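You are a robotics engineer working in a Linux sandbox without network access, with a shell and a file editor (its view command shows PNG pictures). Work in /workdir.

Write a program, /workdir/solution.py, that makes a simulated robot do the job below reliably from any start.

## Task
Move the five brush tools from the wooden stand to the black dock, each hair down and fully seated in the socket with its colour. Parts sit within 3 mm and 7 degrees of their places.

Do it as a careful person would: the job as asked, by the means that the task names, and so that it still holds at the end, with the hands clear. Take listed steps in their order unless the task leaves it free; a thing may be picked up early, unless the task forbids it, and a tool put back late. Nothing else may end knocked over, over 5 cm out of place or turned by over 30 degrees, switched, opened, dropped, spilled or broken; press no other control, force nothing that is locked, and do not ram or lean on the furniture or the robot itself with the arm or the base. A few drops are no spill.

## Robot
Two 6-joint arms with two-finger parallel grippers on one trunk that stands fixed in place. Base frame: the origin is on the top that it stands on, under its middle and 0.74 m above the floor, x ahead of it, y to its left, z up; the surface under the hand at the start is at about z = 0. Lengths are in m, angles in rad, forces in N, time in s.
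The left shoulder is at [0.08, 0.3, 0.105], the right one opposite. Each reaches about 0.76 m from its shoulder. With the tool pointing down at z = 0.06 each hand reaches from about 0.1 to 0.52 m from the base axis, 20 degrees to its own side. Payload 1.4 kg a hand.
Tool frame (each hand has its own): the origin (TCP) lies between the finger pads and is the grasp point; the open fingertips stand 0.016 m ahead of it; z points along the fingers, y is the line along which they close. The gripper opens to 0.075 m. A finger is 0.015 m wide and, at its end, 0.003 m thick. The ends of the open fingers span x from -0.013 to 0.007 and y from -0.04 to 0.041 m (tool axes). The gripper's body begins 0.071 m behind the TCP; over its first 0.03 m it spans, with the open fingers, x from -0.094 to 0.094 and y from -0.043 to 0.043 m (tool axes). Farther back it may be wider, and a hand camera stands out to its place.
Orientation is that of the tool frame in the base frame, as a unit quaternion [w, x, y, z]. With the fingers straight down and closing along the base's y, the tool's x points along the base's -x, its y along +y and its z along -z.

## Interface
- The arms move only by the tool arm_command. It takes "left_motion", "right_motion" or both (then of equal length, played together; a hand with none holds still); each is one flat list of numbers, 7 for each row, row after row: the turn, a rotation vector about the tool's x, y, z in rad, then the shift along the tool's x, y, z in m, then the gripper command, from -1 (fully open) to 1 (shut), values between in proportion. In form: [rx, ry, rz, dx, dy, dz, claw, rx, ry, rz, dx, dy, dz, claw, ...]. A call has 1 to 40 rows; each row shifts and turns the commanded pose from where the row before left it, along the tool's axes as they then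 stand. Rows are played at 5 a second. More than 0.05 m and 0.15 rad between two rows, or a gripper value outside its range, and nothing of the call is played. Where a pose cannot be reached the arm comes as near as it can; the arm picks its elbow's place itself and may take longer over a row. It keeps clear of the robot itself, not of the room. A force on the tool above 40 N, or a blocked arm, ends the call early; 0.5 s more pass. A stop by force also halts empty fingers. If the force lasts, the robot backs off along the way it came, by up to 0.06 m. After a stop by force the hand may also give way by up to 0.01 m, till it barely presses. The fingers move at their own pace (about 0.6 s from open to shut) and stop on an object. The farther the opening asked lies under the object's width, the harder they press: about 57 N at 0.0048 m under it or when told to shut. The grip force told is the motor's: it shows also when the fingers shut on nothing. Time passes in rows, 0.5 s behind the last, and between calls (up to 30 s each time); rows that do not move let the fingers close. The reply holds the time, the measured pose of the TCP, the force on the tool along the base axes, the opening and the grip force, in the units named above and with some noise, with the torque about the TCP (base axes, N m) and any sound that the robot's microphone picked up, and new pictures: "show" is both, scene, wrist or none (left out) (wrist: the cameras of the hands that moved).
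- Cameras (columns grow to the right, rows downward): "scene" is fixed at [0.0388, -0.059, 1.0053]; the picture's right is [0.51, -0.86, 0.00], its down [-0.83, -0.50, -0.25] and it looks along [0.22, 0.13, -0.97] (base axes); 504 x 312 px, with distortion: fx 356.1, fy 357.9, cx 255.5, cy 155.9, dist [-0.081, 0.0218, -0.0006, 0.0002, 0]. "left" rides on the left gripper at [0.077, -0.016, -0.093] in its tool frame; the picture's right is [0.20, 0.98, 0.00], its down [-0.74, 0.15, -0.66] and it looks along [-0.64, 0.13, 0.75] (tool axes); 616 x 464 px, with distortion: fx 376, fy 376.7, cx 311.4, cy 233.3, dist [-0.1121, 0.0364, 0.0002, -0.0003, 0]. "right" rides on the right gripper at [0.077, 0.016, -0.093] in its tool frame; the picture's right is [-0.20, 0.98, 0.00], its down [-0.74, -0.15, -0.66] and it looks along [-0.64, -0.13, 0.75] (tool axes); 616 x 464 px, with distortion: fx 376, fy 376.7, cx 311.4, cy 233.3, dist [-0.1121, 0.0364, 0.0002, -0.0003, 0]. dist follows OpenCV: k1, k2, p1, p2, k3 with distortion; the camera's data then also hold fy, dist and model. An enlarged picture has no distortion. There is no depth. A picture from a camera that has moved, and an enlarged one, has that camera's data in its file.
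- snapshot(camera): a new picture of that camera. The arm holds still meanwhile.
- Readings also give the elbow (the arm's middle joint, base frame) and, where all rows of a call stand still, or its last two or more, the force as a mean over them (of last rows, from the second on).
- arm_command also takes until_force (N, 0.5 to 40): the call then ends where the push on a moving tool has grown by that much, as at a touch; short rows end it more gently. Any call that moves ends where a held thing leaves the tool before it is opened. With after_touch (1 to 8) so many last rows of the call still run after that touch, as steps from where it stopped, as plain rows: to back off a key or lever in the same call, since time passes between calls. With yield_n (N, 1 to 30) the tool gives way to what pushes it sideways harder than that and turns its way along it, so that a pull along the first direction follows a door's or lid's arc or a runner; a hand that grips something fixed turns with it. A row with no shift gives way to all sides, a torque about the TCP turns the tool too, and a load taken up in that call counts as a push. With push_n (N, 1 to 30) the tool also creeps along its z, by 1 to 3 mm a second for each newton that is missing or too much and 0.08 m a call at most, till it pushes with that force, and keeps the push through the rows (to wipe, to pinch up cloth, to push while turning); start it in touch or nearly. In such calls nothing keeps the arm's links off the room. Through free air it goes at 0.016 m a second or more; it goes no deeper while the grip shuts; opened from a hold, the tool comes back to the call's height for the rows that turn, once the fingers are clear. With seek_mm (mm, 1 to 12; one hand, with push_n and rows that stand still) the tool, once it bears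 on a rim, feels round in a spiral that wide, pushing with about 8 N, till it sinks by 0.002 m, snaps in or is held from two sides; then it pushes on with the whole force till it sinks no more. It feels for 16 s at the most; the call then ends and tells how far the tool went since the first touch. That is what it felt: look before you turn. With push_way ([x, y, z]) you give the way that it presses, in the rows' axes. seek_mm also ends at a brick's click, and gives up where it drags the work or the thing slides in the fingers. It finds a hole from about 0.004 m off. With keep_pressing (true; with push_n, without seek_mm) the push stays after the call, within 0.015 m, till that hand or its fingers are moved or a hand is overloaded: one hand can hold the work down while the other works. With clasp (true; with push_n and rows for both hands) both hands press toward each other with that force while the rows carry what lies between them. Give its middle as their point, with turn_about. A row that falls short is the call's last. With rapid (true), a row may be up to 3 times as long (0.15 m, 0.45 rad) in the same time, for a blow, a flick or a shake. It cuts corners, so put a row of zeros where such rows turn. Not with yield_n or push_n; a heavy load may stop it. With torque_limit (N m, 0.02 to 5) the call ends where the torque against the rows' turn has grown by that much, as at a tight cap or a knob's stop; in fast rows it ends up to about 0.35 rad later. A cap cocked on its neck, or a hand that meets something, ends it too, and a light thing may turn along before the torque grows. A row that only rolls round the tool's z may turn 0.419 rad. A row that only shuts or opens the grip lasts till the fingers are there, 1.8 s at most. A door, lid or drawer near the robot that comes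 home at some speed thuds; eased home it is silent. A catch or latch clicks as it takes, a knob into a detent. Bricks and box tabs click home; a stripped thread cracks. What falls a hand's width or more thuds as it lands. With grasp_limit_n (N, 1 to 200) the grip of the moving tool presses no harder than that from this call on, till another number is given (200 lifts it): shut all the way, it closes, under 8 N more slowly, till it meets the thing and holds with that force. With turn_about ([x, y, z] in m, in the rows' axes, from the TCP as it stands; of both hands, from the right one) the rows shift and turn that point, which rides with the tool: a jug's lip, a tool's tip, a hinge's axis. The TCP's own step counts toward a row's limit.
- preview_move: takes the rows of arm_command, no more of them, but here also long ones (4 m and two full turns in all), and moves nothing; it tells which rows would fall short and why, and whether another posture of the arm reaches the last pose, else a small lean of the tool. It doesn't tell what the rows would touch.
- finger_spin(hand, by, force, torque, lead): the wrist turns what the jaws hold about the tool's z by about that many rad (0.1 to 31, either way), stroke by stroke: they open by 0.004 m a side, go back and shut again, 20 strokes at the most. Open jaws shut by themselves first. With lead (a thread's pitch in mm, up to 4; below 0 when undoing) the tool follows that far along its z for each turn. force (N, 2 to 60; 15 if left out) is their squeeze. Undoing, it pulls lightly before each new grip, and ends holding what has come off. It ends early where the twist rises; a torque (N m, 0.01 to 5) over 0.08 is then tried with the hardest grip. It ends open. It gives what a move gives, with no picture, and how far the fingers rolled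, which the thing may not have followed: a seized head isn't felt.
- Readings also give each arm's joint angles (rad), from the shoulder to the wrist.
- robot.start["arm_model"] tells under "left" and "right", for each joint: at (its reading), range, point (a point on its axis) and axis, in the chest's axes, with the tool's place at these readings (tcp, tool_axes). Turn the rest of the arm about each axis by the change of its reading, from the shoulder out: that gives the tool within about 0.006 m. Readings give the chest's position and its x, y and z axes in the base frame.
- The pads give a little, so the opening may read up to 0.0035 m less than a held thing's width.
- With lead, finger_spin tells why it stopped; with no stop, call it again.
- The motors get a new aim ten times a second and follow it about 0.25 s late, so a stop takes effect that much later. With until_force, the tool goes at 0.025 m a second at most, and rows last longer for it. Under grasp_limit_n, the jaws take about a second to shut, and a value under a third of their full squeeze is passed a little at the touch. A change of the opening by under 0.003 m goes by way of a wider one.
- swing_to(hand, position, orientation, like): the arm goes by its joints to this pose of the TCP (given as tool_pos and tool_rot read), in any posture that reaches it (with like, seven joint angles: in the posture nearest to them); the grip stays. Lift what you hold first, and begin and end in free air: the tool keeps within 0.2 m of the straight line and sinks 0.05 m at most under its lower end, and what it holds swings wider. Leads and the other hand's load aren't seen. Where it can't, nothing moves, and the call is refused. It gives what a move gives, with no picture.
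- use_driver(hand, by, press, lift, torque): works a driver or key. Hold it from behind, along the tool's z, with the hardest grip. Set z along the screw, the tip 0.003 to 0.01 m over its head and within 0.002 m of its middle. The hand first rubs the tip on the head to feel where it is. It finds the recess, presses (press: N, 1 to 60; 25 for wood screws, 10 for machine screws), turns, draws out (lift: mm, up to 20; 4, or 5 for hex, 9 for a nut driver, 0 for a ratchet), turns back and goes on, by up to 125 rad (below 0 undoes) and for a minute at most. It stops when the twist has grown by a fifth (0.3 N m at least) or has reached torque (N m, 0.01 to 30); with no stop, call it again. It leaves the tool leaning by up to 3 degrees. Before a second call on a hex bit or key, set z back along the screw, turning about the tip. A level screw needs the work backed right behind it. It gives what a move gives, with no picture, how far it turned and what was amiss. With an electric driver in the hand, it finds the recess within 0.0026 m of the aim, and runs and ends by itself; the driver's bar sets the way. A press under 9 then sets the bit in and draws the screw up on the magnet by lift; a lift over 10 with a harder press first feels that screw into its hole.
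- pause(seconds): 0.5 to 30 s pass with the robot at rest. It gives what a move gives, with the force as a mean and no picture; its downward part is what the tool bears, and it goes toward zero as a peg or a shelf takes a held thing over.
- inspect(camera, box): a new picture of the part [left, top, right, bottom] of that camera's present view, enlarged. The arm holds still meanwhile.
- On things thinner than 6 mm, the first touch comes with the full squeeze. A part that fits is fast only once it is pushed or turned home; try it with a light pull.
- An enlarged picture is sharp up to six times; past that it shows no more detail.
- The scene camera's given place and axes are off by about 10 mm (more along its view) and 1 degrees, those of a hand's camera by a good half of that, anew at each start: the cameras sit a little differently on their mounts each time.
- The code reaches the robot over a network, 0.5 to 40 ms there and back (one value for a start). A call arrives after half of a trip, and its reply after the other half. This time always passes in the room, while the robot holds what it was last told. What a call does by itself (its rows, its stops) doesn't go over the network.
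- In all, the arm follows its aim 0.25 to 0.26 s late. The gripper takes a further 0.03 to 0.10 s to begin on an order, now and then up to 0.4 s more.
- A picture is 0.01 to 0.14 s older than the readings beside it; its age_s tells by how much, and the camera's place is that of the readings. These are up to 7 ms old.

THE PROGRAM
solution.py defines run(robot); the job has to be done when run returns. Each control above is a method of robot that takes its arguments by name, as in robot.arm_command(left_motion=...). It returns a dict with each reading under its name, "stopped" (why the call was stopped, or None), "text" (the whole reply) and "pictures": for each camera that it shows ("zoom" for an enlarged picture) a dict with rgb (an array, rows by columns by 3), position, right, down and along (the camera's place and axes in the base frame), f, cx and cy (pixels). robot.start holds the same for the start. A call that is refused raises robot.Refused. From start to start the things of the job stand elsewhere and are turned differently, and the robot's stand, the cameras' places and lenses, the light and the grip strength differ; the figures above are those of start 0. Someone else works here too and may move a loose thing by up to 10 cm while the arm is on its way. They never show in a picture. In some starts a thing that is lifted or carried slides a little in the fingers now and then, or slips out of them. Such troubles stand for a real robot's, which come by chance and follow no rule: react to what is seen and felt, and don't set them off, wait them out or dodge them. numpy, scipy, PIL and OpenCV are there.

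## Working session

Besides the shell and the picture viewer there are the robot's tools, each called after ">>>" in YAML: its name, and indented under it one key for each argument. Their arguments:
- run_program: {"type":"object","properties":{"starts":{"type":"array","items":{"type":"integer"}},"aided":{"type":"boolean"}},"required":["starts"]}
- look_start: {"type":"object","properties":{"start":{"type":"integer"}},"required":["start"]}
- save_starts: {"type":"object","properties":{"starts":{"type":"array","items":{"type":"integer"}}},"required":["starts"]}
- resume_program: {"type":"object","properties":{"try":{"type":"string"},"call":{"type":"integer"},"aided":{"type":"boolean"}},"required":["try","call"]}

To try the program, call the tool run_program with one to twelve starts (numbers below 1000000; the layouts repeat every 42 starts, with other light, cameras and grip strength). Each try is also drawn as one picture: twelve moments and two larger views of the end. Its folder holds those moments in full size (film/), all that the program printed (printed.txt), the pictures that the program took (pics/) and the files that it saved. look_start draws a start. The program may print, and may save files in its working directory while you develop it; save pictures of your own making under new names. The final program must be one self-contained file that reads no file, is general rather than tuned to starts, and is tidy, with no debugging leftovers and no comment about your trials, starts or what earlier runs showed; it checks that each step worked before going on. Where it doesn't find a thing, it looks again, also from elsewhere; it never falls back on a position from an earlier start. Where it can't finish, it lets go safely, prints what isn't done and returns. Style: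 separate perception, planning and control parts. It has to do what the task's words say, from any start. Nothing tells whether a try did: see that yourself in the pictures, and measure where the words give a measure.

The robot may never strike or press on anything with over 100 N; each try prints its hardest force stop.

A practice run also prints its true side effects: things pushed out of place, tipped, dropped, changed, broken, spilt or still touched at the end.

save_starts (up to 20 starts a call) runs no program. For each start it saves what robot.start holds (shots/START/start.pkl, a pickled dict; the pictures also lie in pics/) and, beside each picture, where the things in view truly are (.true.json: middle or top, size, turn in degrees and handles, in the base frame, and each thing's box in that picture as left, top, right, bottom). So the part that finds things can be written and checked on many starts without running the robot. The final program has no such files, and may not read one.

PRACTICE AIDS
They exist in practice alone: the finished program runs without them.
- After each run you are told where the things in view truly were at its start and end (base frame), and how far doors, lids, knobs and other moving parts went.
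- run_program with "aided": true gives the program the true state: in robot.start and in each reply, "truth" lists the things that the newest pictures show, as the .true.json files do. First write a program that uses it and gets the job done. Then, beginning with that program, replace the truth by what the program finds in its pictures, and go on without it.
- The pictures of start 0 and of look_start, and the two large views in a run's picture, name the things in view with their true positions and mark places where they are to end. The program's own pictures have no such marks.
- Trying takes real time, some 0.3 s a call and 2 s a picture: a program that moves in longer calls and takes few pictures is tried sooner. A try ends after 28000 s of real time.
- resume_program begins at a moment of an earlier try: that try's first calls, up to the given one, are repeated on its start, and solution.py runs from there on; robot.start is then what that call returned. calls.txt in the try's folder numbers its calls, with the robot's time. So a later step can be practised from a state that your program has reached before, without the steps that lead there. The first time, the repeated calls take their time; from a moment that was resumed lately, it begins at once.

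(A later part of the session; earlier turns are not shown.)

```bash
cd /workdir; cat runs/049_start33/dbg.txt | cut -c1-240 | awk -F'[][ ]' '$2>=72 && $2<=146' 
```

```text
[72 234]   way out [0.0, 0.0, 0.0]
[72 234] GATHER yellow
[72 234] TAKE right ('deep', 60, 'w 0.028 cost 0.13')
[74 244]     play r 43 z 0.1599 lag [-0.2 -0.2 -0.3 -0.3  2.1 -1.2] [0.7, 0.2, 1.0] 0.046 
[75 247]     play r 3 z 0.0939 lag [ 0.2 -0.   0.3 -2.  -0.1 -1. ] [0.5, 0.4, 0.9] 0.046 {'until_force': 15.0}
[75 247] SIGHT_LOOSE yellow
[76 247]   fixture 0.91 43 [ 1.4  0.2  0.2  1.   5.1 -1.4]
[76 247]   loose [0.2235, -0.399, 0.019] [([0.22, -0.399, 0.018], 90, -92.0)]
[77 250]     play r 3 z 0.0574 lag [-0.3 -0.1  0.2 -1.2  1.6  0.3] [-0.2, 0.5, 1.1] 0.04 {'until_force': 15.0}
[78 251]     play r 1 z 0.0562 lag [-0.3 -0.2 -0.1 -1.1  1.8 -0.7] [0.7, 1.4, 0.3] 0.04 
[78 251]   settled [-0.4  0.7 -1.1] 0.3
[78 251] SIGHT_LOOSE yellow
[79 251]   fixture 0.83 57 [-0.8 -0.3 -0.8 -0.4 -0.   1.4]
[79 251]   loose [0.2233, -0.3976, 0.0187] [([0.22, -0.399, 0.018], 90, -92.0)]
[80 253]     play r 2 z 0.0260 lag [-0.2 -0.  -0.  -0.5  1.  -0.2] [-0.1, 0.4, 0.8] 0.04 {'until_force': 15.0}
[80 253]   settled [-0.6  1.  -0.4] 0.2
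[81 254]     play r 3 z 0.0261 lag [-0.2 -0.  -0.  -0.5  1.1 -0.1] [-0.2, 0.3, -0.6] 0.0272 
[82 255]     play r 1 z 0.0261 lag [ 0.   0.   0.   0.1 -0.   0.2] [0.5, -0.3, 0.9] 0.0272 {'until_force': 30.0}
[83 261]     play r 12 z 0.1598 lag [-0.1 -0.4 -0.1 -0.3  2.8 -1.8] [0.5, -0.6, 1.1] 0.0272 {'until_force': 30.0}
[83 261] SET_DOWN
[83 261] REFUGE (1.363601950164922, Seat(fixture='stand', index=0, yaw=np.float64(1.0471975511965976)))
[83 261] PLACE
[83 261] THREAD
[84 269]     play r 27 z 0.1834 lag [-0.1  0.4  0.3 -2.4 -0.1 -0.7] [1.6, 1.0, 1.0] 0.0272 
[84 269]     play r 0 z 0.1834 lag [-0.1  0.4  0.3 -2.4 -0.1 -0.7] [1.6, 1.0, 1.0] 0.0272 {'until_force': 15.0}
[84 269] SIGHT stand
[85 269]   held [ 0.1 -1.2  0.   1.  -0.  -0.7] lean 0.8 [([0.302, 0.012, 0.15], 2)]
[85 269]   fixture 0.90 95 [ 0.1  0.2 -0.1 -0.1  0.3 -0.2]
[86 271]     play r 2 z 0.1773 lag [-0.3 -0.2  0.1 -2.2 -0.9 -0.3] [-0.6, -1.4, 0.6] 0.0272 
[87 271]     play r 1 z 0.1758 lag [ 0.   0.3  0.1 -2.4 -0.6 -2.1] [-1.0, -1.4, -1.4] 0.0272 
[87 271]   settled [-0.5 -0.5 -1.8] 0.4
[88 274]     play r 4 z 0.1220 lag [ 0.3  0.2  0.1 -1.1  0.9 -0. ] [-0.3, 0.4, 0.2] 0.0272 {'until_force': 15.0}
[88 274] LEAVE_SEATED
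[88 274] PUSH_HOME
[88 274] SIGHT stand
[89 274]   held [-0.   4.5  0.3 -0.7 -0.3  1.6] lean 4.7 [([0.283, 0.062, 0.088], 3)]
[89 274]   fixture 0.90 151 [-0.2  0.4 -0.1 -1.1 -1.4  0.2]
[90 275]     play r 1 z 0.1198 lag [-0.   0.4 -0.  -1.5  1.2 -2.2] [1.0, 0.5, -0.3] 0.0272 
[91 276]     play r 1 z 0.1218 lag [-0.   0.4  0.1 -1.3  1.6 -2. ] [1.4, 0.6, 0.0] 0.0272 
[91 276]   settled [ 0.1  0.2 -0.4] 0.5
[92 278]     play r 5 z 0.1140 lag [-0.3 -2.3 -1.7 -0.9  5.   9.2] [0.0, -0.4, 6.0] 0.0272 {'until_force': 15.0}
[93 279]     play r 2 z 0.1212 lag [-0.3 -0.2 -0.  -0.9  1.7 -2.7] [2.2, 0.8, -0.3] 0.0272 
[93 279] SIGHT stand
[94 279]   held [ 0.4  0.6 -0.  -0.  -1.  -0.1] lean 2.3 [([0.284, 0.07, 0.088], 5)]
[94 279]   fixture 0.55 108 [-0.2 -0.1  0.   0.3 -1.5  0.6]
[94 279] SETBACK in sight : the stand is not where it was
[94 279] TAKE_BACK
[94 279]     play l 0 z 0.2508 lag [-0.1  0.4  0.5 -0.4  1.5  0.8] [0.0, 0.7, -0.2] 0.075 {'until_force': 30.0}
[95 283]     play r 5 z 0.1788 lag [ 0.1  0.2  0.2 -1.2  1.1 -1.6] [0.0, 0.4, -0.5] 0.0272 {'until_force': 30.0}
[95 283] SURVEY stand
[95 283] LOOK_AT left 0
[96 291]     play r 36 z 0.2489 lag [-0.1  0.3 -0.2 -0.8  1.  -1. ] [1.1, 0.2, 0.4] 0.0272 
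[96 291]     play r 0 z 0.2489 lag [-0.1  0.3 -0.2 -0.8  1.  -1. ] [1.1, 0.2, 0.4] 0.0272 {'until_force': 15.0}
[98 301]     play l 43 z 0.2893 lag [ 0.1 -0.3  0.1 -0.3  1.4 -1.2] [0.5, 1.1, -0.9] 0.075 
[98 301]     play l 0 z 0.2893 lag [ 0.1 -0.3  0.1 -0.3  1.4 -1.2] [0.5, 1.1, -0.9] 0.075 {'until_force': 15.0}
[99 301]   table 0.83 [0.211, 0.025] -128
[99 301]   fixture 0.80 235 [-0.1 -0.1 -0.1 -2.8 -0.8  0.4]
[99 301]   blocks {'red': (1, 80), 'green': (2, 60), 'white': (3, 160), 'blue': (4, 131)}
[99 301]   fixture 0.81 236 [-0. -0. -0.  0.  0. -0.]
[99 301]   blocks {'red': (1, 80), 'green': (2, 60), 'white': (3, 160), 'blue': (4, 131)}
[99 301]   fixture 0.81 236 [ 0. -0. -0.  0. -0. -0.]
[99 301]   blocks {'red': (1, 80), 'green': (2, 60), 'white': (3, 160), 'blue': (4, 131)}
[99 301]   fixture 0.81 237 [ 0.  0.  0. -0.  0.  0.]
[101 320]     play l 43 z 0.2497 lag [-0.   0.1  0.4 -0.9  0.2 -0.3] [-0.7, -0.2, -1.0] 0.075 
[101 320]     play l 0 z 0.2497 lag [-0.   0.1  0.4 -0.9  0.2 -0.3] [-0.7, -0.2, -1.0] 0.075 {'until_force': 15.0}
[101 320] SET_DOWN
[101 320] REFUGE (1.9336587019588622, Seat(fixture='stand', index=0, yaw=np.float64(1.0471975511965976)))
[101 320] PLACE
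[101 320] THREAD
[102 328]     play r 35 z 0.1834 lag [ 0.1  0.4  0.3 -0.2  1.2 -1.2] [-0.2, -0.7, 0.4] 0.0271 
[102 328]     play r 0 z 0.1834 lag [ 0.1  0.4  0.3 -0.2  1.2 -1.2] [-0.2, -0.7, 0.4] 0.0271 {'until_force': 15.0}
[102 328] SIGHT stand
[103 328]   held [ 0.  -2.8  0.5 -0.7  0.4  1.6] lean 2.5 [([0.303, 0.013, 0.151], 3)]
[103 328]   fixture 0.89 64 [ 0.1 -0.1  0.1  0.6  0.2 -0.3]
[104 329]     play r 2 z 0.1763 lag [-0.3 -0.2 -0.1 -0.8  1.3 -1.5] [-1.1, -0.1, -0.6] 0.0271 
[105 330]     play r 1 z 0.1767 lag [-0.4 -0.2 -0.  -0.8  1.3 -2.1] [-0.9, -1.1, -0.4] 0.0271 
[105 330]   settled [-0.4  0.3 -0.9] 0.2
[106 333]     play r 4 z 0.1209 lag [-0.1 -0.1  0.1 -1.1  0.3 -1.4] [0.1, 0.3, -0.2] 0.0271 {'until_force': 15.0}
[106 333] LEAVE_SEATED
[106 333] PUSH_HOME
[106 333] SIGHT stand
[107 333]   held [-0.3  2.3  0.1 -2.9 -0.5  1.9] lean 2.2 [([0.282, 0.06, 0.087], 0)]
[107 333]   fixture 0.84 146 [-0.   0.2 -0.  -0.9 -0.1  0.6]
[108 336]     play r 1 z 0.1210 lag [-0.1  0.2  0.2 -1.5  0.5 -0.8] [0.6, 1.7, 5.9] 0.0271 
[109 336]     play r 1 z 0.1227 lag [ 0.3  0.1  0.3 -1.   1.4  1.3] [0.8, -1.0, 8.8] 0.0271 
[110 337]     play r 1 z 0.1228 lag [ 0.3 -0.   0.6 -1.1  1.7  2.9] [-3.4, 0.9, 9.0] 0.0271 
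[111 338]     play r 1 z 0.1233 lag [ 0.5 -0.3  0.8 -1.   2.   4.9] [-0.7, 1.3, 12.9] 0.0271 
[112 338]     play r 1 z 0.1228 lag [ 0.5 -0.4  1.  -1.3  2.5  6.4] [-1.3, -1.2, 12.9] 0.0271 
[112 338]   settled [-0.4  0.6  2.4] 0.3
[113 340] STOPPED stopped in row 5 (right hand): the force on the tool changed by as much as was asked; the commanded pose now lies on the row's line, as far along as the tool got
[113 340]     play r 5 z 0.1230 lag [0. 0. 0. 0. 0. 0.] [-2.8, -0.7, 11.9] 0.0271 {'until_force': 15.0}
[113 340] SIGHT stand
[114 340]   held [-0.1 -0.2  0.1 -0.4 -0.1  0.4] lean 0.4 [([0.288, 0.061, 0.092], 3)]
[114 340]   fixture 0.86 149 [-0.   0.1 -0.2 -0.1 -0.5 -1.7]
[115 342]     play r 1 z 0.1242 lag [ 0.2 -0.2  0.6  0.8  1.4  2.5] [0.0, -0.7, 17.1] 0.0271 
[116 342]     play r 1 z 0.1239 lag [ 0.6 -0.4  0.9  1.5  2.6  4.9] [-0.7, 0.3, 21.9] 0.0271 
[117 343]     play r 1 z 0.1231 lag [ 0.7 -0.4  1.1  1.8  3.1  6.6] [-1.4, -0.3, 23.2] 0.0271 
[118 344]     play r 1 z 0.1229 lag [ 0.8 -0.5  1.   1.3  3.1  8.3] [-4.1, 1.2, 24.7] 0.0271 
[119 345]     play r 1 z 0.1209 lag [ 0.7 -0.6  1.1  0.4  2.7  8.1] [-4.0, 1.4, 25.7] 0.0271 
[119 345]   settled [-1.1 -0.4  0.7] 0.2
[120 346] STOPPED stopped in row 4 (right hand): the force on the tool passed its limit at 46 N (the readings are from after the stop); the commanded pose is now the measured one
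[120 346]     play r 5 z 0.1242 lag [0. 0. 0. 0. 0. 0.] [-1.5, -2.1, 14.7] 0.0271 {'until_force': 15.0}
[120 346] SIGHT stand
[121 346]   held [-0.  -0.1  0.1 -0.  -0.   0. ] lean 0.3 [([0.287, 0.061, 0.092], 3)]
[121 346]   fixture 0.85 145 [ 0.  -0.  -0.  -0.1 -0.  -0.5]
[122 348]     play r 1 z 0.1245 lag [ 0.6 -0.2  0.3  0.8  0.2  2.8] [0.5, -0.6, 19.3] 0.0271 
[123 348]     play r 1 z 0.1227 lag [0.8 0.  0.8 1.7 0.2 3.9] [-1.7, -0.4, 22.6] 0.0271 
[124 349]     play r 1 z 0.1219 lag [0.9 0.2 1.3 2.4 0.  4.7] [-2.2, -2.2, 24.7] 0.0271 
[125 350]     play r 1 z 0.1202 lag [ 1.1  0.4  1.6  1.3 -0.1  4.1] [-2.4, -1.5, 26.0] 0.0271 
[126 350]     play r 1 z 0.1195 lag [ 1.1  0.4  1.6  1.7 -1.2  3.3] [-2.2, -0.4, 25.0] 0.0271 
[126 350]   settled [ 0.1 -1.2 -0.8] 0.2
[127 352] STOPPED stopped in row 4 (right hand): the force on the tool passed its limit at 48 N (the readings are from after the stop); the commanded pose is now the measured one
[127 352]     play r 5 z 0.1237 lag [0. 0. 0. 0. 0. 0.] [-1.8, -0.3, 14.7] 0.0271 {'until_force': 15.0}
[127 352] SIGHT stand
[128 352]   held [-0.3  0.1 -0.  -0.1 -0.1  0.1] lean 0.3 [([0.287, 0.06, 0.091], 2)]
[128 352]   fixture 0.82 144 [-0.1 -0.1  0.1 -0.  -0.4  0.3]
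[129 355]     play r 1 z 0.1241 lag [ 0.7 -0.1  0.3  0.9  1.6  2.8] [-1.2, 0.9, 21.1] 0.0271 
[130 355]     play r 1 z 0.1245 lag [ 0.8 -0.6  0.7  0.9  3.   5.8] [-2.2, 1.4, 22.9] 0.0271 
[131 356]     play r 1 z 0.1229 lag [ 0.6 -1.   1.2  0.2  3.7  7.2] [-3.0, 1.6, 26.4] 0.0271 
[132 357]     play r 1 z 0.1220 lag [ 0.3 -1.3  1.6 -1.2  4.7  8. ] [-3.5, 1.7, 24.5] 0.0271 
[133 358]     play r 1 z 0.1211 lag [-0.  -1.8  1.8 -3.1  4.4  8.3] [-4.5, 2.6, 26.6] 0.0271 
[133 358]   settled [-2.8  0.2  1. ] 0.8
[134 359] STOPPED stopped in row 4 (right hand): the force on the tool passed its limit at 48 N (the readings are from after the stop); the commanded pose is now the measured one
[134 359]     play r 5 z 0.1271 lag [0. 0. 0. 0. 0. 0.] [-1.4, -1.8, 15.2] 0.0271 {'until_force': 15.0}
[134 359] SIGHT stand
[135 359]   held [-0.   0.5  0.   0.4  0.1 -0.5] lean 0.9 [([0.285, 0.06, 0.095], 4)]
[135 359]   fixture 0.89 151 [-0.   0.  -0.1  0.2  0.3 -0.1]
[136 360]     play r 1 z 0.1260 lag [ 0.3 -0.2  0.4 -0.3  0.3  3.6] [-2.3, -1.3, 23.1] 0.0271 
[137 361]     play r 1 z 0.1229 lag [ 0.3 -0.2  1.2 -0.3  0.8  4.4] [-2.8, -1.4, 24.8] 0.0271 
[138 362]     play r 1 z 0.1223 lag [ 0.3 -0.2  1.7 -1.   0.5  5.5] [-2.1, -0.6, 26.4] 0.0271 
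[139 362]     play r 1 z 0.1209 lag [ 0.4 -0.1  2.1 -1.4 -0.3  5.4] [-3.8, -0.2, 26.4] 0.0271 
[140 363]     play r 1 z 0.1205 lag [ 0.4 -0.   2.6 -1.8 -0.4  5.4] [-3.0, -1.4, 28.3] 0.0271 
[140 363]   settled [-0.8 -0.6  0.2] 0.7
[141 364] STOPPED stopped in row 4 (right hand): the force on the tool passed its limit at 49 N (the readings are from after the stop); the commanded pose is now the measured one
[141 364]     play r 5 z 0.1255 lag [0. 0. 0. 0. 0. 0.] [-1.8, -0.9, 14.5] 0.0271 {'until_force': 15.0}
[142 365]     play r 1 z 0.1256 lag [-0.  -0.1  0.1  0.   0.   0.1] [-1.8, -2.1, 14.6] 0.0271 
[143 367]     play r 3 z 0.1272 lag [ 0.4 -0.1 -0.   0.1  0.6  1.7] [0.6, -0.2, 3.4] 0.0391 
[144 368]     play r 2 z 0.1267 lag [-0.7  0.4  0.5 -2.5 -1.6 -7.4] [-0.4, 0.7, -0.7] 0.0391 
[144 368] SIGHT_BLOCK yellow
[144 368] SIGHT stand
[145 368]   fixture 0.69 137 [-0.   0.2  0.  -0.5 -1.1  1.7]
[145 368]   block yellow 0.52 29 [ 0.8 -0.1  1.6 -0.  -0.7 -0. ]
[145 368] MOVE ('red', 'right', 0, 20, 'dock', 0)
[145 368] CARRY
[145 368] COME_TO red
[146 375]     play r 12 z 0.1578 lag [-0.8  0.  -0.6 -0.8 -1.  -6.2] [-1.6, -0.6, -1.0] 0.0391 
[146 375]     play r 0 z 0.1578 lag [-0.8  0.  -0.6 -0.8 -1.  -6.2] [-1.6, -0.6, -1.0] 0.0391 {'until_force': 15.0}
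[146 375] SIGHT_BLOCK red
[146 375] SIGHT stand
```

View /workdir/runs/049_start33/o114.jpg

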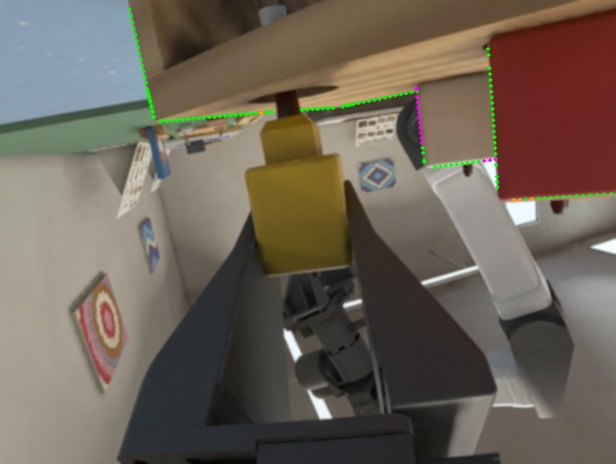

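```bash
cd /workdir; cat dev/t44.py; cat src/b_shapes.py src/f_planning.py
```

```text
from P import *
R=pickle.load(open(glob.glob('/workdir/runs/%s*/rec.pkl'%sys.argv[1])[0],'rb'))
for n in map(int,sys.argv[2:]):
    name,k,r=R[n];print(n,name,{a:(len(b)//7 if isinstance(b,list) else b) for a,b in k.items()})
    for l in r['text'].split('\n'):
        if not any(w in l for w in('chest','torque','grip_force','picture','allow','elbow','wrist_force','tool_rot')): print('    ',l[:330])
# ---------------------------------------------------------------- shapes of the things

COLOURS = ("red", "yellow", "green", "blue", "white")
SURFACES = COLOURS + ("paint", "wood", "not wood", "dark", "any")

# A brush's frame lies under the middle of its block, x along the long side. The frames of the
# stand and the dock lie in the middle of their top faces, x along the long side.
BLOCK = (0.036, 0.028, 0.034)
TENON = (0.024, 0.016, 0.012)
BLOCK_MIDDLE = np.array([0, 0, BLOCK[2] / 2])
KNOB = 0.0036
KNOB_TOP = 0.0414
FERRULE_DROP = 0.0254
BRUSH_DROP = 0.0635
SHAFT = 0.007

TOP = 0.082
STAND = (0.23, 0.12)
STAND_BOARD = 0.012
DOCK = (0.308, 0.056)
DOCK_PLATE = 0.012
DOCK_LEG = 0.008
DOCK_FOOT = (0.348, 0.069, 0.003)
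SOCKET_PITCH = 0.058
LABEL = (0.040, 0.0128)
OPENINGS = {
    "stand": np.array([(-0.075, 0.032, 0), (0, 0.032, 0), (0.075, 0.032, 0), (-0.0375, -0.032, 0), (0.0375, -0.032, 0)]),
    "dock": np.array([(index * SOCKET_PITCH, 0, 0) for index in range(-2, 3)]),
}

FULL_OPENING = 0.075
# Outline of the finger on the +y side in tool axes, y counted from its inner face: up the inner
# edge, over the tip and down the outer edge.
FINGER_OUTLINE = np.array([
    (-0.0441, 0.0003, -0.0346), (-0.0075, -0.0003, 0.0134), (0.0030, 0.0, 0.0159),
    (0.0065, 0.0019, 0.0160), (0.0072, 0.0066, -0.0134), (0.0081, 0.0169, -0.0405)])
FINGER_ROOT = np.array([(0.009, 0.027, -0.058), (0.009, 0.0, -0.058), (-0.065, 0.0, -0.062), (-0.065, 0.027, -0.062)])
# The finger's back, which sweeps out like a sail where the hand's camera cannot see it; y is its thickness.
FINGER_BACK = np.array([(-0.0075, 0.002, 0.0134), (-0.045, 0.011, -0.031), (-0.06, 0.015, -0.04),
                        (-0.087, 0.02, -0.051), (-0.089, 0.02, -0.066)])
# Where the left hand's camera is meant to sit on its gripper; the right one is its mirror image.
LEFT_MOUNT = frame(Rotation.from_matrix(np.array([[0.202, 0.979, 0.0], [-0.739, 0.152, -0.657],
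                                                  [-0.643, 0.133, 0.754]]).T).as_matrix(), (0.0775, -0.0161, -0.0932))
MOUNTS = {"left": LEFT_MOUNT, "right": np.diag([1.0, -1, 1, 1]) @ LEFT_MOUNT @ np.diag([-1.0, 1, 1, 1])}


class Box:
    """A box of one surface, with edges rounded by some radius. Without a surface it only hides things."""

    def __init__(self, surface, size, middle, rounding=0.0, pose=None, outlined=True):
        self.surface, self.half, self.rounding, self.outlined = surface, np.array(size) / 2, rounding, outlined
        self.pose = frame(place=middle) if pose is None else pose @ frame(place=middle)
        self.into = inverse(self.pose)

    def placed(self, pose):
        return Box(self.surface, 2 * self.half, (0, 0, 0), self.rounding, pose @ self.pose, self.outlined)

    def corners(self):
        return moved(self.pose, np.array(list(itertools.product((-1, 1), repeat=3))) * self.half)

    def entry(self, eye, points):
        """Where the rays from eye to points enter the box, as a share of their length; else inf."""
        start = moved(self.into, eye)
        rays = moved(self.into, points) - start
        rays[np.abs(rays) < 1e-9] = 1e-9
        half = self.half - 0.4 * self.rounding
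        one, other = (-half - start) / rays, (half - start) / rays
        near, far = np.minimum(one, other).max(axis=-1), np.maximum(one, other).min(axis=-1)
        return np.where((near < far) & (far > 0), near, np.inf)

    def distance(self, points):
        """How far the points lie outside the box; below zero inside."""
        beyond = np.abs(moved(self.into, points)) - self.half + self.rounding
        return np.linalg.norm(np.maximum(beyond, 0), axis=-1) + np.minimum(beyond.max(axis=-1), 0) - self.rounding

    def outline(self, eye):
        """Its silhouette from eye, as (start, end, outward, surface) lines."""
        start = moved(self.into, eye)
        core = self.half - self.rounding
        for axis, one, other in itertools.product(range(3), (-1, 1), (-1, 1)):
            first, second = (axis + 1) % 3, (axis + 2) % 3
            if (one * start[first] > self.half[first]) == (other * start[second] > self.half[second]):
                continue
            corner, along = np.zeros(3), np.eye(3)[axis]
            corner[[first, second]] = one * core[first], other * core[second]
            outward = np.cross(along, corner - start)
            outward *= np.sign(outward @ corner) / np.linalg.norm(outward)
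            corner += self.rounding * outward
            yield (moved(self.pose, corner - core[axis] * along), moved(self.pose, corner + core[axis] * along),
                   self.pose[:3, :3] @ outward, self.surface)


TABLE = Box(None, (3, 3, 0.1), (0, 0, -0.05))


class Shape:
    """What a camera sees of a thing: boxes, lines drawn on their faces, and spots of known surface."""

    def __init__(self, boxes=(), lines=(), spots=()):
        self.boxes, self.lines, self.spots = list(boxes), list(lines), list(spots)

    def placed(self, pose):
        rot = pose[:3, :3]
        return Shape([box.placed(pose) for box in self.boxes],
                     [(moved(pose, start), moved(pose, end), rot @ outward, surface, rot @ normal)
                      for start, end, outward, surface, normal in self.lines],
                     [(moved(pose, point), surface) for point, surface in self.spots])

    def __add__(self, other):
        return Shape(self.boxes + other.boxes, self.lines + other.lines, self.spots + other.spots)

    def edges(self, eye):
        """Lines to be expected from eye, as (start, end, outward, surface)."""
        for box in self.boxes:
            if box.surface and box.outlined:
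                yield from box.outline(eye)
        for start, end, outward, surface, normal in self.lines:
            sight = eye - start
            if sight @ normal > 0.15 * np.linalg.norm(sight):
                yield start, end, outward, surface


def block_shape(colour):
    """A brush as far as it shows when it sits in a hole or socket."""
    spots = [(np.array([x, y, z]), colour) for x in (-0.012, 0.012) for y in (-0.009, 0.009) for z in (0.012, 0.028)]
    return Shape([Box(colour, BLOCK, (0, 0, BLOCK[2] / 2), 0.002)], spots=spots)


def head_shape(colour):
    """A brush's block with the tenon under it."""
    return block_shape(colour) + Shape([Box(colour, np.add(TENON, (0, 0, 0.006)), (0, 0, 0.003 - TENON[2] / 2), 0.0025)])


def brush_shape(colour):
    shaft = Box(None, (SHAFT, SHAFT, BRUSH_DROP - TENON[2]), (0, 0, -(BRUSH_DROP + TENON[2]) / 2))
    return head_shape(colour) + Shape([shaft])


def held_shape(colour, eye):
    """A brush with the lines across it, from knob to hair, that tell how it leans toward or away from the eye."""
    axis = int(abs(eye[1]) > abs(eye[0]))
    front, across, up = np.sign(eye[axis]) * np.eye(3)[axis], np.eye(3)[1 - axis], np.eye(3)[2]
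    half, lines = BLOCK[axis] / 2, []
    for forward, height, width in (
            (0, KNOB_TOP, 0.002), (KNOB / 2, BLOCK[2], 0.002), (0.0004 - half, BLOCK[2], 0.02),
            (half - 0.0005, BLOCK[2] + 0.0003, 0.02), (half, 0.0008, 0.02),
            (TENON[axis] / 2 - 0.0007, 0.0003 - TENON[2], 0.01), (SHAFT / 2, -FERRULE_DROP, 0.003), (0, -BRUSH_DROP, 0.002)):
        middle = forward * front + height * up
        lines.append((middle - across * width / 2, middle + across * width / 2, up, "any", front))
    return head_shape(colour) + Shape(lines=lines)


def unknown_block_shape():
    """A block of any colour that may be turned any way."""
    spots = [(np.array([x, y, z]), "paint") for x in (-0.008, 0.008) for y in (-0.008, 0.008) for z in (0.012, 0.03)]
    return Shape([Box(None, (0.04, 0.04, BLOCK[2]), (0, 0, BLOCK[2] / 2))], spots=spots)


def stand_shape():
    length, width = STAND
    boxes = [Box("wood", (length, width, STAND_BOARD), (0, 0, z)) for z in (-STAND_BOARD / 2, STAND_BOARD / 2 - TOP)]
    boxes += [Box("wood", (STAND_BOARD, width, TOP), (side * (length - STAND_BOARD) / 2, 0, -TOP / 2))
              for side in (-1, 1)]
    spots = [(np.array([x, y, 0]), "wood") for x in np.linspace(-0.108, 0.108, 7) for y in (-0.054, 0, 0.054)]
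    around = [(x, y) for x in np.linspace(-0.1, 0.1, 5) for y in (-0.073, 0.073)]
    around += [(x, y) for x in (-0.128, 0.128) for y in (-0.045, 0, 0.045)]
    return Shape(boxes, spots=spots + [(np.array([x, y, 0]), "not wood") for x, y in around])


def dock_shape(colours):
    """The dock, with a label wrapped over the plate's rim on both sides of each socket."""
    length, width = DOCK
    boxes = [Box("dark", (length, width, DOCK_PLATE), (0, 0, -DOCK_PLATE / 2), outlined=False),
             Box("dark", DOCK_FOOT, (0, 0, DOCK_FOOT[2] / 2 - TOP))]
    boxes += [Box("dark", (DOCK_LEG, width, TOP), (side * (length - DOCK_LEG) / 2, 0, -TOP / 2)) for side in (-1, 1)]
    along, across, up = np.eye(3)
    cuts = [-length / 2, *(x + end * LABEL[0] / 2 for x in OPENINGS["dock"][:, 0] for end in (-1, 1)), length / 2]
    surfaces = ["dark", *(surface for colour in colours for surface in (colour, "dark"))]
    lines, spots = [], []
    for (start, end, surface), out in itertools.product(zip(cuts, cuts[1:], surfaces), (-across, across)):
        rim = np.outer((start, end), along) + out * width / 2
        inner, lower = rim - out * LABEL[1], rim - up * DOCK_PLATE
        lines += [(*lower, -up, surface, out), (*rim, out, surface, -out)]
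        spots += [(point, surface) for point in np.linspace(*(rim + inner) / 2, 5)[1::2]]
        if surface != "dark":
            lines.append((*inner, -out, surface, up))
            for corner, outward in enumerate((-along, along)):
                lines += [(inner[corner], rim[corner], outward, surface, up), (lower[corner], rim[corner], outward, surface, out)]
    spots += [(socket + side * along * SOCKET_PITCH / 3, "dark") for socket in OPENINGS["dock"] for side in (-1, 1)]
    return Shape(boxes, lines, spots)


def fingers_shape(opening, eye):
    """The outlines of both fingers, in tool axes, as the hand's camera at eye sees them."""
    lines = []
    for side in (-1, 1):
        outline = finger_corners(side, opening)[:len(FINGER_OUTLINE)]
        for start, end in zip(outline, outline[1:]):
            outward = np.cross(end - start, start - eye)
            outward *= np.sign(outward @ (start - outline.mean(axis=0))) / np.linalg.norm(outward)
            lines.append((start, end, outward, "dark", (eye - start) / np.linalg.norm(eye - start)))
    return Shape(lines=lines)


def finger_corners(side, opening):
    return (np.vstack([FINGER_OUTLINE, FINGER_ROOT]) + (0, opening / 2, 0)) * (1, side, 1)


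def hand_spheres(mount, opening):
    """Middles (tool axes) and radii of spheres that cover the hand and some room around it."""
    spheres = [(*mount[:3, 3], 0.024)]
    spheres += [(*point, 0.016) for point in np.linspace(mount[:3, 3], (0, 0, -0.1), 5)]
    spheres += [(x, y, -0.086, 0.024) for x in (-0.08, -0.04, 0) for y in (-0.03, 0, 0.03)]
    spheres += [(-0.044, 0, z, 0.05) for z in (-0.13, -0.17)]
    for line in (np.vstack([FINGER_OUTLINE[1:], FINGER_ROOT[:2]]), FINGER_BACK, FINGER_BACK * (1, 0, 1)):
        for start, end in zip(line, line[1:]):
            points = np.linspace(start, end, math.ceil(math.dist(start, end) / 0.01), False)
            spheres += [(x, side * (y + opening / 2), z, 0.0025) for x, y, z in points for side in (-1, 1)]
    spheres = np.array(spheres)
    return spheres[:, :3], spheres[:, 3]
# ---------------------------------------------------------------- planning: which hand moves which brush

GRIP_HEIGHT = 0.022
GRIP_ROOM = 0.006
TILTS = np.radians(np.arange(10, 61, 5))
HOVER = BRUSH_DROP + 0.012
ENTRY = TENON[2] + 0.005
HIDDEN_COST = 0.6

Move = namedtuple("Move", "colour side grip target")


def grip_pose(quarter, tilt):
    """The tool in a brush's frame. Even quarters close across the block's short side."""
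    return hand_pose((0, 0, GRIP_HEIGHT), quarter * math.pi / 2, tilt)


def tilt_of(grip):
    """How far a grip leans; above zero the hand's camera goes down toward the hair."""
    return math.atan2(-grip[2, 0], -grip[2, 2])


def on_block(grip):
    return grip[2, 3] > -TENON[2]


def can_seat(grip):
    """Whether a grip is square on the block and lets the hand's camera see the whole brush."""
    return on_block(grip) and np.abs(grip[:2, 1]).max() > 0.995 and -0.2 < tilt_of(grip) < 1.25


def grip_across(grip):
    return int(abs(grip[0, 1]) > abs(grip[1, 1]))


def grip_width(across):
    return BLOCK[1 - across]


def squared(load, face):
    """A brush's pose in tool axes once the pads have brought a face of it, given by its normal, flat between them."""
    load = turned(load, Rotation.align_vectors([(0, 1, 0)], [load[:3, :3] @ face])[0].as_rotvec(), np.zeros(3))
    return shifted(load, (0, -load[1, 3], 0))


def over_seat(kinematics, seat_pose, grip, height, margin=0.025, most_lean=0.2):
    """The tool's pose for a brush at some height over a seat, or None if that is out of reach.

    The brush may lean about the place where it passes the opening: a little, and more once its tenon is out.
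    """
    pivot = seat_pose[:3, 3] + (0, 0, max(height - BRUSH_DROP, -0.004))
    most = np.interp(height, (ENTRY, ENTRY + 0.03), (0.05, most_lean))
    return kinematics.within_reach(raised(seat_pose, height) @ grip, pivot, most, margin)


class Planner:
    """Finds the cheapest moves that bring all seated brushes home.

    A brush that no single grip can bring to its socket is set down on the way, in a free hole or
    socket, and gripped anew there by either hand.
    """

    def __init__(self, world, mounts, barred):
        self.world, self.mounts, self.barred = world, mounts, barred
        self.colours = list(world.seats)
        self.grips = list(itertools.product(mounts, range(4), TILTS))
        self.hands = {(side, across): hand_spheres(mounts[side], grip_width(across) + 2 * GRIP_ROOM)
                      for side in mounts for across in (0, 1)}
        self.goals = [world.goal(colour) for colour in self.colours]
        self.seats = list(world.seats.values()) + [Seat("dock", index, 0.0) for index in range(5)]
        self.seats += [Seat("stand", index, yaw) for index in range(5) for yaw in np.radians(np.arange(0, 180, 15))]
        self.taken = list(world.seats.values()) + self.goals
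        self.blocks = [world.room_of(seat) for seat in self.taken]
        self.fixed = [box.placed(world.pose(name))
                      for name, shape in (("stand", stand_shape()), ("dock", dock_shape(COLOURS))) for box in shape.boxes]
        self.fixed += [TABLE, *world.robot_boxes()]
        self.loose = world.loose_boxes()
        table = np.array([[self.stance(seat, side, grip_pose(quarter, tilt)) for side, quarter, tilt in self.grips]
                          for seat in self.seats])
        self.costs, self.hindered, self.hidden = table[..., 0], table[..., 1].astype(int), table[..., 2].astype(int)
        self.known = {}

    def stance(self, seat, side, grip, least_margin=0.05):
        """What a grip at a seat costs, and as bits which taken seats would be in the hand's way and in its view."""
        kinematics, pose, across = self.world.kinematics[side], self.world.seat_pose(seat), grip_across(grip)
        margin = min(kinematics.margin(raised(pose, height) @ grip) for height in (ENTRY, 0))
        if margin < least_margin or over_seat(kinematics, pose, grip, HOVER, least_margin + 0.03, 0.1) is None:
            return np.inf, 0, 0
        middles, radii = self.hands[side, across]
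        middles = moved(pose @ grip, middles)
        if any((box.distance(middles) < radii).any() for box in self.fixed):
            return np.inf, 0, 0
        hindered = sum(1 << bit for bit, (other, box) in enumerate(zip(self.taken, self.blocks))
                       if other[:2] == seat[:2] or (box.distance(middles) < radii).any())
        sight = np.linspace(middles[0], moved(pose, grip[:3, 3]), 8)
        hidden = sum(1 << bit for bit, box in enumerate(self.blocks) if box.distance(sight).min() < 0)
        tilt = tilt_of(grip)
        cost = 0.7 * max(0.0, tilt - 0.4) ** 2 + 0.1 * abs(tilt - 0.35) + 2.0 * max(0.0, 0.16 - margin)
        cost += 2.0 * any((box.distance(middles) < radii).any() for box in self.loose)
        return cost + 0.5 * self.barred.count((seat[:2], side, across)), hindered, hidden

    def refuge(self, colour, side, grip, least_margin):
        """The cost of the best free seat for a brush that is held with this grip, and that seat or None."""
        options, present = [(np.inf, None)], (1 << len(self.colours)) - 1
        for seat, turn in itertools.product(self.seats[len(self.colours):], (0, math.pi)) if can_seat(grip) else ():
            seat = seat._replace(yaw=seat.yaw + turn)
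            cost, hindered, hidden = self.stance(seat, side, grip, least_margin)
            if not hindered & present:
                detour = (seat[:2] != self.world.goal(colour)[:2]) + 0.3 * (seat.fixture == "dock")
                options.append((cost + detour + HIDDEN_COST * bool(hidden & present), seat))
        return min(options, key=lambda option: option[0])

    def costs_among(self, present):
        """The costs of all grips at all seats, with brushes in the seats that the bits of present tell."""
        return np.where(self.hindered & present, np.inf, self.costs + HIDDEN_COST * (self.hidden & present > 0))

    def route(self, brush, done):
        """Cost and first move of one brush's way home, when the brushes in done are home already."""
        count = len(self.colours)
        present = sum(1 << (other + count * (other in done)) for other in range(count) if other != brush)
        costs = self.costs_among(present).reshape(len(self.seats), -1, 2, 2, len(TILTS))
        halves, costs = costs.argmin(axis=2), costs.min(axis=2)
        both = (costs[:, None] + costs[None]).reshape(len(self.seats), len(self.seats), -1)
        steps = 1 + both.min(axis=2)
        goal = count + self.goals[brush].index
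        rest = np.where(np.arange(len(self.seats)) == goal, 0.0, np.inf)
        for _ in range(2):
            rest[count:] = np.minimum(rest, (steps + rest).min(axis=1))[count:]
        target = (steps[brush] + rest).argmin()
        arm, across, tilt = np.unravel_index(both[brush, target].argmin(), costs.shape[1:])
        quarter, last = (2 * halves[seat, arm, across, tilt] + across for seat in (brush, target))
        seat = self.seats[target]
        move = Move(self.colours[brush], self.grips[arm * 4 * len(TILTS)][0], grip_pose(quarter, TILTS[tilt]),
                    seat._replace(yaw=wrapped(seat.yaw + (last - quarter) * math.pi / 2)))
        return steps[brush, target] + rest[target], move

    def best(self, done):
        """Cost and first move of the best order for the rest. Leaving a brush out costs much."""
        if done not in self.known:
            options = [(20.0 * (len(self.colours) - len(done)), None)]
            for brush in set(range(len(self.colours))) - done:
                cost, move = self.route(brush, done)
                if cost < np.inf:
                    options.append((cost + self.best(done | {brush})[0], move))
            self.known[done] = min(options, key=lambda option: option[0])
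        return self.known[done]

    def visit(self, colour):
        """The move that grips a brush in its seat and leaves it there, or None."""
        brush = self.colours.index(colour)
        present = (1 << len(self.colours)) - 1 - (1 << brush)
        costs = self.costs_among(present)[brush]
        side, quarter, tilt = self.grips[costs.argmin()]
        seat = self.seats[brush]
        return Move(colour, side, grip_pose(quarter, tilt), seat) if costs.min() < np.inf else None

    def next_move(self):
        return self.best(frozenset(index for index, colour in enumerate(self.colours) if self.world.is_home(colour)))[1]
```

```bash
cd /workdir; cat dev/solution_dev.py; cat src/f_rescue.py src/g_paths.py
```

```text
import sys
sys.path.insert(0,'/workdir/dev')
from dbg import run
# ---------------------------------------------------------------- planning: brushes that lie about

APPROACH = 0.08
FERRULE = np.array([0, 0, -0.031])
SPINE = np.linspace((0, 0, -BRUSH_DROP), (0, 0, KNOB_TOP), 12)
DETOUR_COST = 2.5
MOST_CHOICES = 60
BODY_BAND = 0.022  # so far inside its boxes the robot may still let a hand come
CLEAR_TO = 0.32  # the table is free of other things than the fixtures up to this x

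# A way to take hold of a loose brush: the tool in the brush's frame, and the width between the pads.
Hold = namedtuple("Hold", "kind grip width cost")


def loose_holds():
    """Holds on the block, which may be shallow or out of square, and on the ferrule from any side."""
    for heading, tilt, roll in itertools.product(np.radians(np.arange(0, 360, 15)), np.radians(np.arange(-130, 131, 10)),
                                                 np.radians(np.arange(-40, 41, 20))):
        askew, hand = abs(wrapped(heading, math.pi / 2)), hand_pose((0, 0, 0), heading, tilt) @ upright((0, 0, 0), roll)
        if askew < 0.3:
            for kind, back, cost in (("deep", 0.009, 0.0), ("shallow", 0.017, 0.6)):
                width = np.abs(hand[:3, 1]) @ BLOCK
                yield Hold(kind, backed(shifted(hand, BLOCK_MIDDLE), back), width, cost + 2 * askew + 4 * abs(roll))
        if abs(math.cos(tilt)) < 0.6:
            grip, width = backed(shifted(hand, FERRULE), 0.008), SHAFT + 0.02 * abs(roll)
            fingers = np.vstack([np.linspace(*finger_corners(side, width)[:2], 12) for side in (-1, 1)])
            if all(box.distance(moved(grip, fingers)).min() > 0.005 for box in head_shape("any").boxes):
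                yield Hold("ferrule", grip, width, 0.7 + 4 * abs(roll))


def lying_poses(slope):
    """A brush that rests on the table with its middle over the origin, on each of its sides and turned all ways."""
    for quarter, yaw in itertools.product(range(4), np.radians(np.arange(0, 360, 30))):
        rot = Rotation.from_euler("zyz", (quarter * math.pi / 2, math.pi / 2 - slope, yaw)).as_matrix()
        x, y, _ = -rot @ SPINE.mean(axis=0)
        yield frame(rot, (x, y, max(BLOCK[quarter % 2] / 2, SHAFT / 2 + BRUSH_DROP * math.sin(slope))))


class Rescue:
    """Plans how a loose brush gets into a seat: at once, or after it is laid down where it is easier to take."""

    def __init__(self, planner, colour):
        self.planner, self.world, self.colour = planner, planner.world, colour
        self.solids, self.robot = self.world.solids() + self.world.loose_boxes(colour), self.world.robot_boxes()
        self.holds = list(itertools.product(planner.mounts, loose_holds()))
        self.seating = [(side, hold) for side, hold in self.holds if hold.cost < 0.01 and can_seat(hold.grip)]
        self.hands, self.refuges = {}, {}

    def stance(self, side, hold):
        """What the holds that would fail in the same way have in common."""
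        return self.colour, side, hold.kind, round(tilt_of(hold.grip) / 0.6)

    def access(self, side, brush, hold):
        """What it costs to bring the open hand around a brush and away again."""
        kinematics, tool = self.world.kinematics[side], brush @ hold.grip
        if tool[2, 2] > -0.3:
            return np.inf
        way = [backed(tool, share * APPROACH) for share in (0, 0.5, 1)]
        margin = min(kinematics.margin(pose) for pose in way)
        if margin < 0.04:
            return np.inf
        if (side, hold.width) not in self.hands:
            self.hands[side, hold.width] = hand_spheres(self.planner.mounts[side], hold.width + 2 * GRIP_ROOM)
        middles, radii = self.hands[side, hold.width]
        middles = np.array([[*moved(pose, middles), kinematics.lean_motor(pose)] for pose in way])
        radii = np.append(radii, 0.05)
        room = min((box.distance(middles) - radii).min() for box in self.solids)
        body = np.min([box.distance(middles) - radii for box in self.robot], axis=(0, 1))
        if room < -0.005 or body.min() < -BODY_BAND or body[0] < -0.005 or (TABLE.distance(middles) < radii).any():
            return np.inf
        beyond = (middles[..., 0] + radii - 0.35 * middles[..., 2]).max() - max(CLEAR_TO, brush[0, 3])
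        across = -tool[1, 3] * np.sign(kinematics.base[1])
        excesses = np.maximum((0.16 - margin, beyond, -body.min(), tool[2, 2] + 0.5, across - 0.28), 0)
        cost = excesses @ (2, 40, 400, 20, 100) + 2.0 * ramp(room, 0.012, -0.005) ** 2
        return cost + hold.cost + (1 + tool[2, 2]) + 1.5 * self.planner.barred.count(self.stance(side, hold))

    def direct(self, brush):
        """Cost, side and hold of the best way to take a brush and seat it with that same hold."""
        options = [(np.inf, None, None)]
        for index, (side, hold) in enumerate(self.seating):
            cost = self.access(side, brush, hold)
            if cost < np.inf:
                if index not in self.refuges:
                    self.refuges[index] = self.planner.refuge(self.colour, side, hold.grip, 0.06)[0]
                options.append((cost + self.refuges[index], side, hold))
        return min(options, key=lambda option: option[0])

    def choices(self, brush, effort):
        """The sides and holds to take a loose brush with, best first. Laying it down costs more with every effort."""
        options = [(effort * DETOUR_COST + self.access(side, brush, hold), side, hold) for side, hold in self.holds]
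        options = sorted([self.direct(brush), *options], key=lambda option: option[0])[:MOST_CHOICES]
        return [(side, hold) for cost, side, hold in options if cost < np.inf]

    def is_clear(self, brush):
        return all(box.distance(moved(brush, SPINE)).min() > 0.04 for box in self.solids + self.robot)

    def clearing(self, side, hold):
        """The pose in which to lay a held brush on the open table so that it is best taken again, or None."""
        places = list(itertools.product(np.linspace(0.1, 0.3, 6), np.linspace(-0.4, 0.36, 20)))
        for height, slope in itertools.product((0.003, 0.01, 0.04), (0.0, 0.4, 0.8)):
            lying = [shifted(brush, (x, y, height)) for brush in lying_poses(slope) for x, y in places]
            costs = [(self.access(side, brush, hold), brush) for brush in lying]
            options = [(cost + min(10.0, self.direct(brush)[0]), brush) for cost, brush in costs
                       if cost < np.inf and self.is_clear(brush)]
            if options:
                return min(options, key=lambda option: option[0])[1]
        return None

    def way_out(self, brush, hold):
        """The shift along its own shaft that draws a brush out of a hole or out from under a fixture."""
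        way = brush[:3, 2] * (-1 if hold.kind == "ferrule" else 1)
        way[2] = max(way[2], 0.02)
        for distance in np.arange(0, 0.085, 0.01):
            if all(box.distance(moved(brush, SPINE) + distance * way).min() > 0 for box in self.solids[:2]):
                break
        return distance * way
# ---------------------------------------------------------------- planning: ways through the air

CLEAR_HEIGHT = TOP + KNOB_TOP + 0.022
POLE_ROOM = 0.05
SHOULDER_ROOM = 0.06  # for the hand's camera, from the arm's upright axis
FINGERTIPS = np.array([0, 0, 0.016])


def straight(start, end, step=0.02, turn=0.08):
    """Poses along the straight way from start to end, without start."""
    distance, angle = gap(start, end)
    count = max(1, math.ceil(distance / step), math.ceil(angle / turn))
    change = offset(start, end)
    return [nudged(start, change * (index + 1) / count) for index in range(count)]


def by_joints(kinematics, start, end):
    """Poses from start to end with all joints turning evenly, close enough together to be rows."""
    one, other = kinematics.solve(start), kinematics.solve(end)
    for count in itertools.count(1):
        poses = [start, *(kinematics.pose_at(one + (other - one) * index / count) for index in range(1, count)), end]
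        if all(np.less(gap(*pair), (0.04, 0.13)).all() for pair in zip(poses, poses[1:])):
            return poses[1:]


def evasion(kinematics, pose, middles, radii):
    """The shift that takes the hand's spheres over all things, and away from the robot's pole and its own shoulder."""
    x, y, z = moved(pose, middles).T
    up = (CLEAR_HEIGHT - 0.008 + radii - z).max()
    ahead = (POLE_ROOM - 0.4 * np.abs(y) + radii - x).max()
    out = SHOULDER_ROOM - math.dist((x[0], y[0]), kinematics.base[:2])
    return np.maximum((ahead, 0, up), 0) + max(out, 0) * rotation([0, 0, kinematics.bearing(pose[:3, 3])])[:, 0]


def air_way(kinematics, start, end, tip, middles, radii):
    """Tool poses that take the tip up, straight across and down, as far as that keeps the spheres clear.

    The tip and the spheres' middles are points in tool axes; the first sphere is the camera.
    """
    ends = [moved(pose, tip) for pose in (start, end)]
    joints = [kinematics.joints_for(pose) for pose in (start, end)]
    count = max(1, math.ceil(np.linalg.norm(ends[1] - ends[0]) / 0.036), math.ceil(gap(start, end)[1] / 0.12))
    way = []
    for share in np.linspace(0, 1, count + 1):
        point = ends[0] + share * (ends[1] - ends[0])
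        between = kinematics.true_pose(joints[0] + share * (joints[1] - joints[0]))
        rot = rotation([0, 0, kinematics.bearing(point) - kinematics.bearing(moved(between, tip))]) @ between[:3, :3]
        point[2] = max(point[2], CLEAR_HEIGHT)
        point += evasion(kinematics, frame(rot, point - rot @ tip), middles, radii)
        for _ in range(4):
            pose = kinematics.within_reach(frame(rot, point - rot @ tip), point, 1.0, 0.03)
            if pose is None:
                lifts = np.linspace(evasion(kinematics, between, middles, radii)[2], 0, 6)
                pose = raised(between, next((lift for lift in lifts if kinematics.margin(raised(between, lift)) > 0.01), 0))
                break
            shift = evasion(kinematics, pose, middles, radii)
            if np.linalg.norm(shift) < 0.002:
                break
            point += shift
        way.append(pose)
    return way + [end]


def before_seat(kinematics, seat_pose, grip, height, neighbours=()):
    """A pose above a seat and, if reach and neighbours allow, so far back that the hand's camera has it in view."""
    tool = seat_pose @ grip
    height = max(height, CLEAR_HEIGHT + 0.005 - moved(tool, LEFT_MOUNT[:3, 3])[2])
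    for distance in (0.055, 0.04, 0.025, 0.01):
        spot = shifted(seat_pose, -distance * heading_of(tool))
        pose = over_seat(kinematics, spot, grip, height)
        if pose is not None and all(box.distance(raised(spot, 0.03)[:3, 3]) > 0.02 for box in neighbours):
            return pose
    return over_seat(kinematics, seat_pose, grip, height)


def park_pose(kinematics):
    """A pose beside the arm's own base, clear of the work."""
    bearing = 0.75 * np.sign(kinematics.base[1])
    x, y = kinematics.base[:2] + 0.19 * np.array([math.cos(bearing), math.sin(bearing)])
    return hand_pose((x, y, 0.25), bearing, 0.45)


def viewpoints(kinematics, view, points, tip, others):
    """Tool poses from which the hand's camera sees the points well: the best, then the best from other sides.

    view is a picture of that camera in tool axes; others are boxes that may hide the points.
    """
    middle, room = points.mean(axis=0), 0.17
    low, high = kinematics.low + room, kinematics.high - room
    yaw = kinematics.zero[0] + kinematics.signs[0] * kinematics.bearing(middle)
    low[:5] = yaw - 1.0, low[1], 1.0, high[3] - 0.5, kinematics.zero[4] - 0.65
    high[[0, 1, 4]] = yaw + 1.0, 0.5, kinematics.zero[4] + 0.65
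    joints = np.random.default_rng(0).uniform(low, high, (120000, 6))
    poses = kinematics.true_pose(joints)
    tips, cameras, wrists = poses @ np.r_[tip, 1], poses @ view.pose, poses @ np.r_[kinematics.wrist_in_tool, 1]
    yaws = kinematics.signs[0] * (joints[:, 0] - kinematics.zero[0])
    ahead = (wrists[:, 0] - kinematics.base[0]) * np.cos(yaws) + (wrists[:, 1] - kinematics.base[1]) * np.sin(yaws)
    usable = (np.minimum(tips[:, 2], cameras[:, 2, 3]) > CLEAR_HEIGHT + 0.025) & (cameras[:, 2, 2] < -0.4)
    usable &= (ahead > 0.08) & (kinematics.wrist_room(*wrists[:, :2].T) > 0.04)
    for x, y in (tips[:, :2].T, cameras[:, :2, 3].T):
        usable &= (0.08 < x) & (x < np.clip(middle[0] + 0.03, 0.28, CLEAR_TO + 0.04)) & (np.hypot(x, y) > 0.15)
    if not usable.any():
        return
    poses, eyes = poses[usable][:30000], cameras[usable][:30000, None, :3, 3]
    free = cv2.distanceTransform(np.pad(1 - view.hidden[1:-1, 1:-1], 1), cv2.DIST_L2, 3)
    framed = ramp(sampled(free, view.project((points - poses[:, None, :3, 3]) @ poses[:, :3, :3])), 0, 40)
    for box in others:
        framed *= box.entry(eyes, points) > 1
    rays = points - eyes
    lengths = np.linalg.norm(rays, axis=2)
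    scores = (framed * ramp(-rays[..., 2] / lengths, -0.2, 0.85) * ramp(lengths, 1.6, 0.28)).mean(axis=1)
    while scores.any():
        pose = poses[scores.argmax()]
        yield pose
        scores[(poses[:, :3, :3] * pose[:3, :3]).sum(axis=(1, 2)) > 1 + 2 * math.cos(0.9)] = 0


def half_table(kinematics):
    """Points all over the part of the table that lies before an arm, at the fixtures' height."""
    side = np.sign(kinematics.base[1])
    return np.array([(x, side * y, TOP) for x in np.linspace(0.12, 0.46, 8) for y in np.linspace(-0.08, 0.42, 11)])


def fixture_points(fixture, pose):
    length, width = STAND if fixture == "stand" else DOCK
    return moved(pose, [(x * length, y * width, 0.015) for x in np.linspace(-0.5, 0.5, 5) for y in (-0.5, 0, 0.5)])


def looks_around(place, half):
    """The points of a square around a place, once with each choice of viewpoint."""
    steps = np.linspace(-half, half, 4)
    points = np.array([(place[0] + x, place[1] + y, place[2]) for x in steps for y in steps])
    return [(points, choice) for choice in range(3)]


def looks_over_table(place):
    """Looks that cover the table, beginning at a place and going outward."""
    middles = sorted(itertools.product((0.17, 0.42), (-0.36, -0.12, 0.12, 0.36), (0.02,)),
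                     key=lambda middle: math.dist(middle, place))
    wide = [look for middle in middles for look in looks_around(middle, 0.11)]
    return looks_around((*place[:2], 0.02), 0.06) + sorted(wide, key=lambda look: look[1])
```

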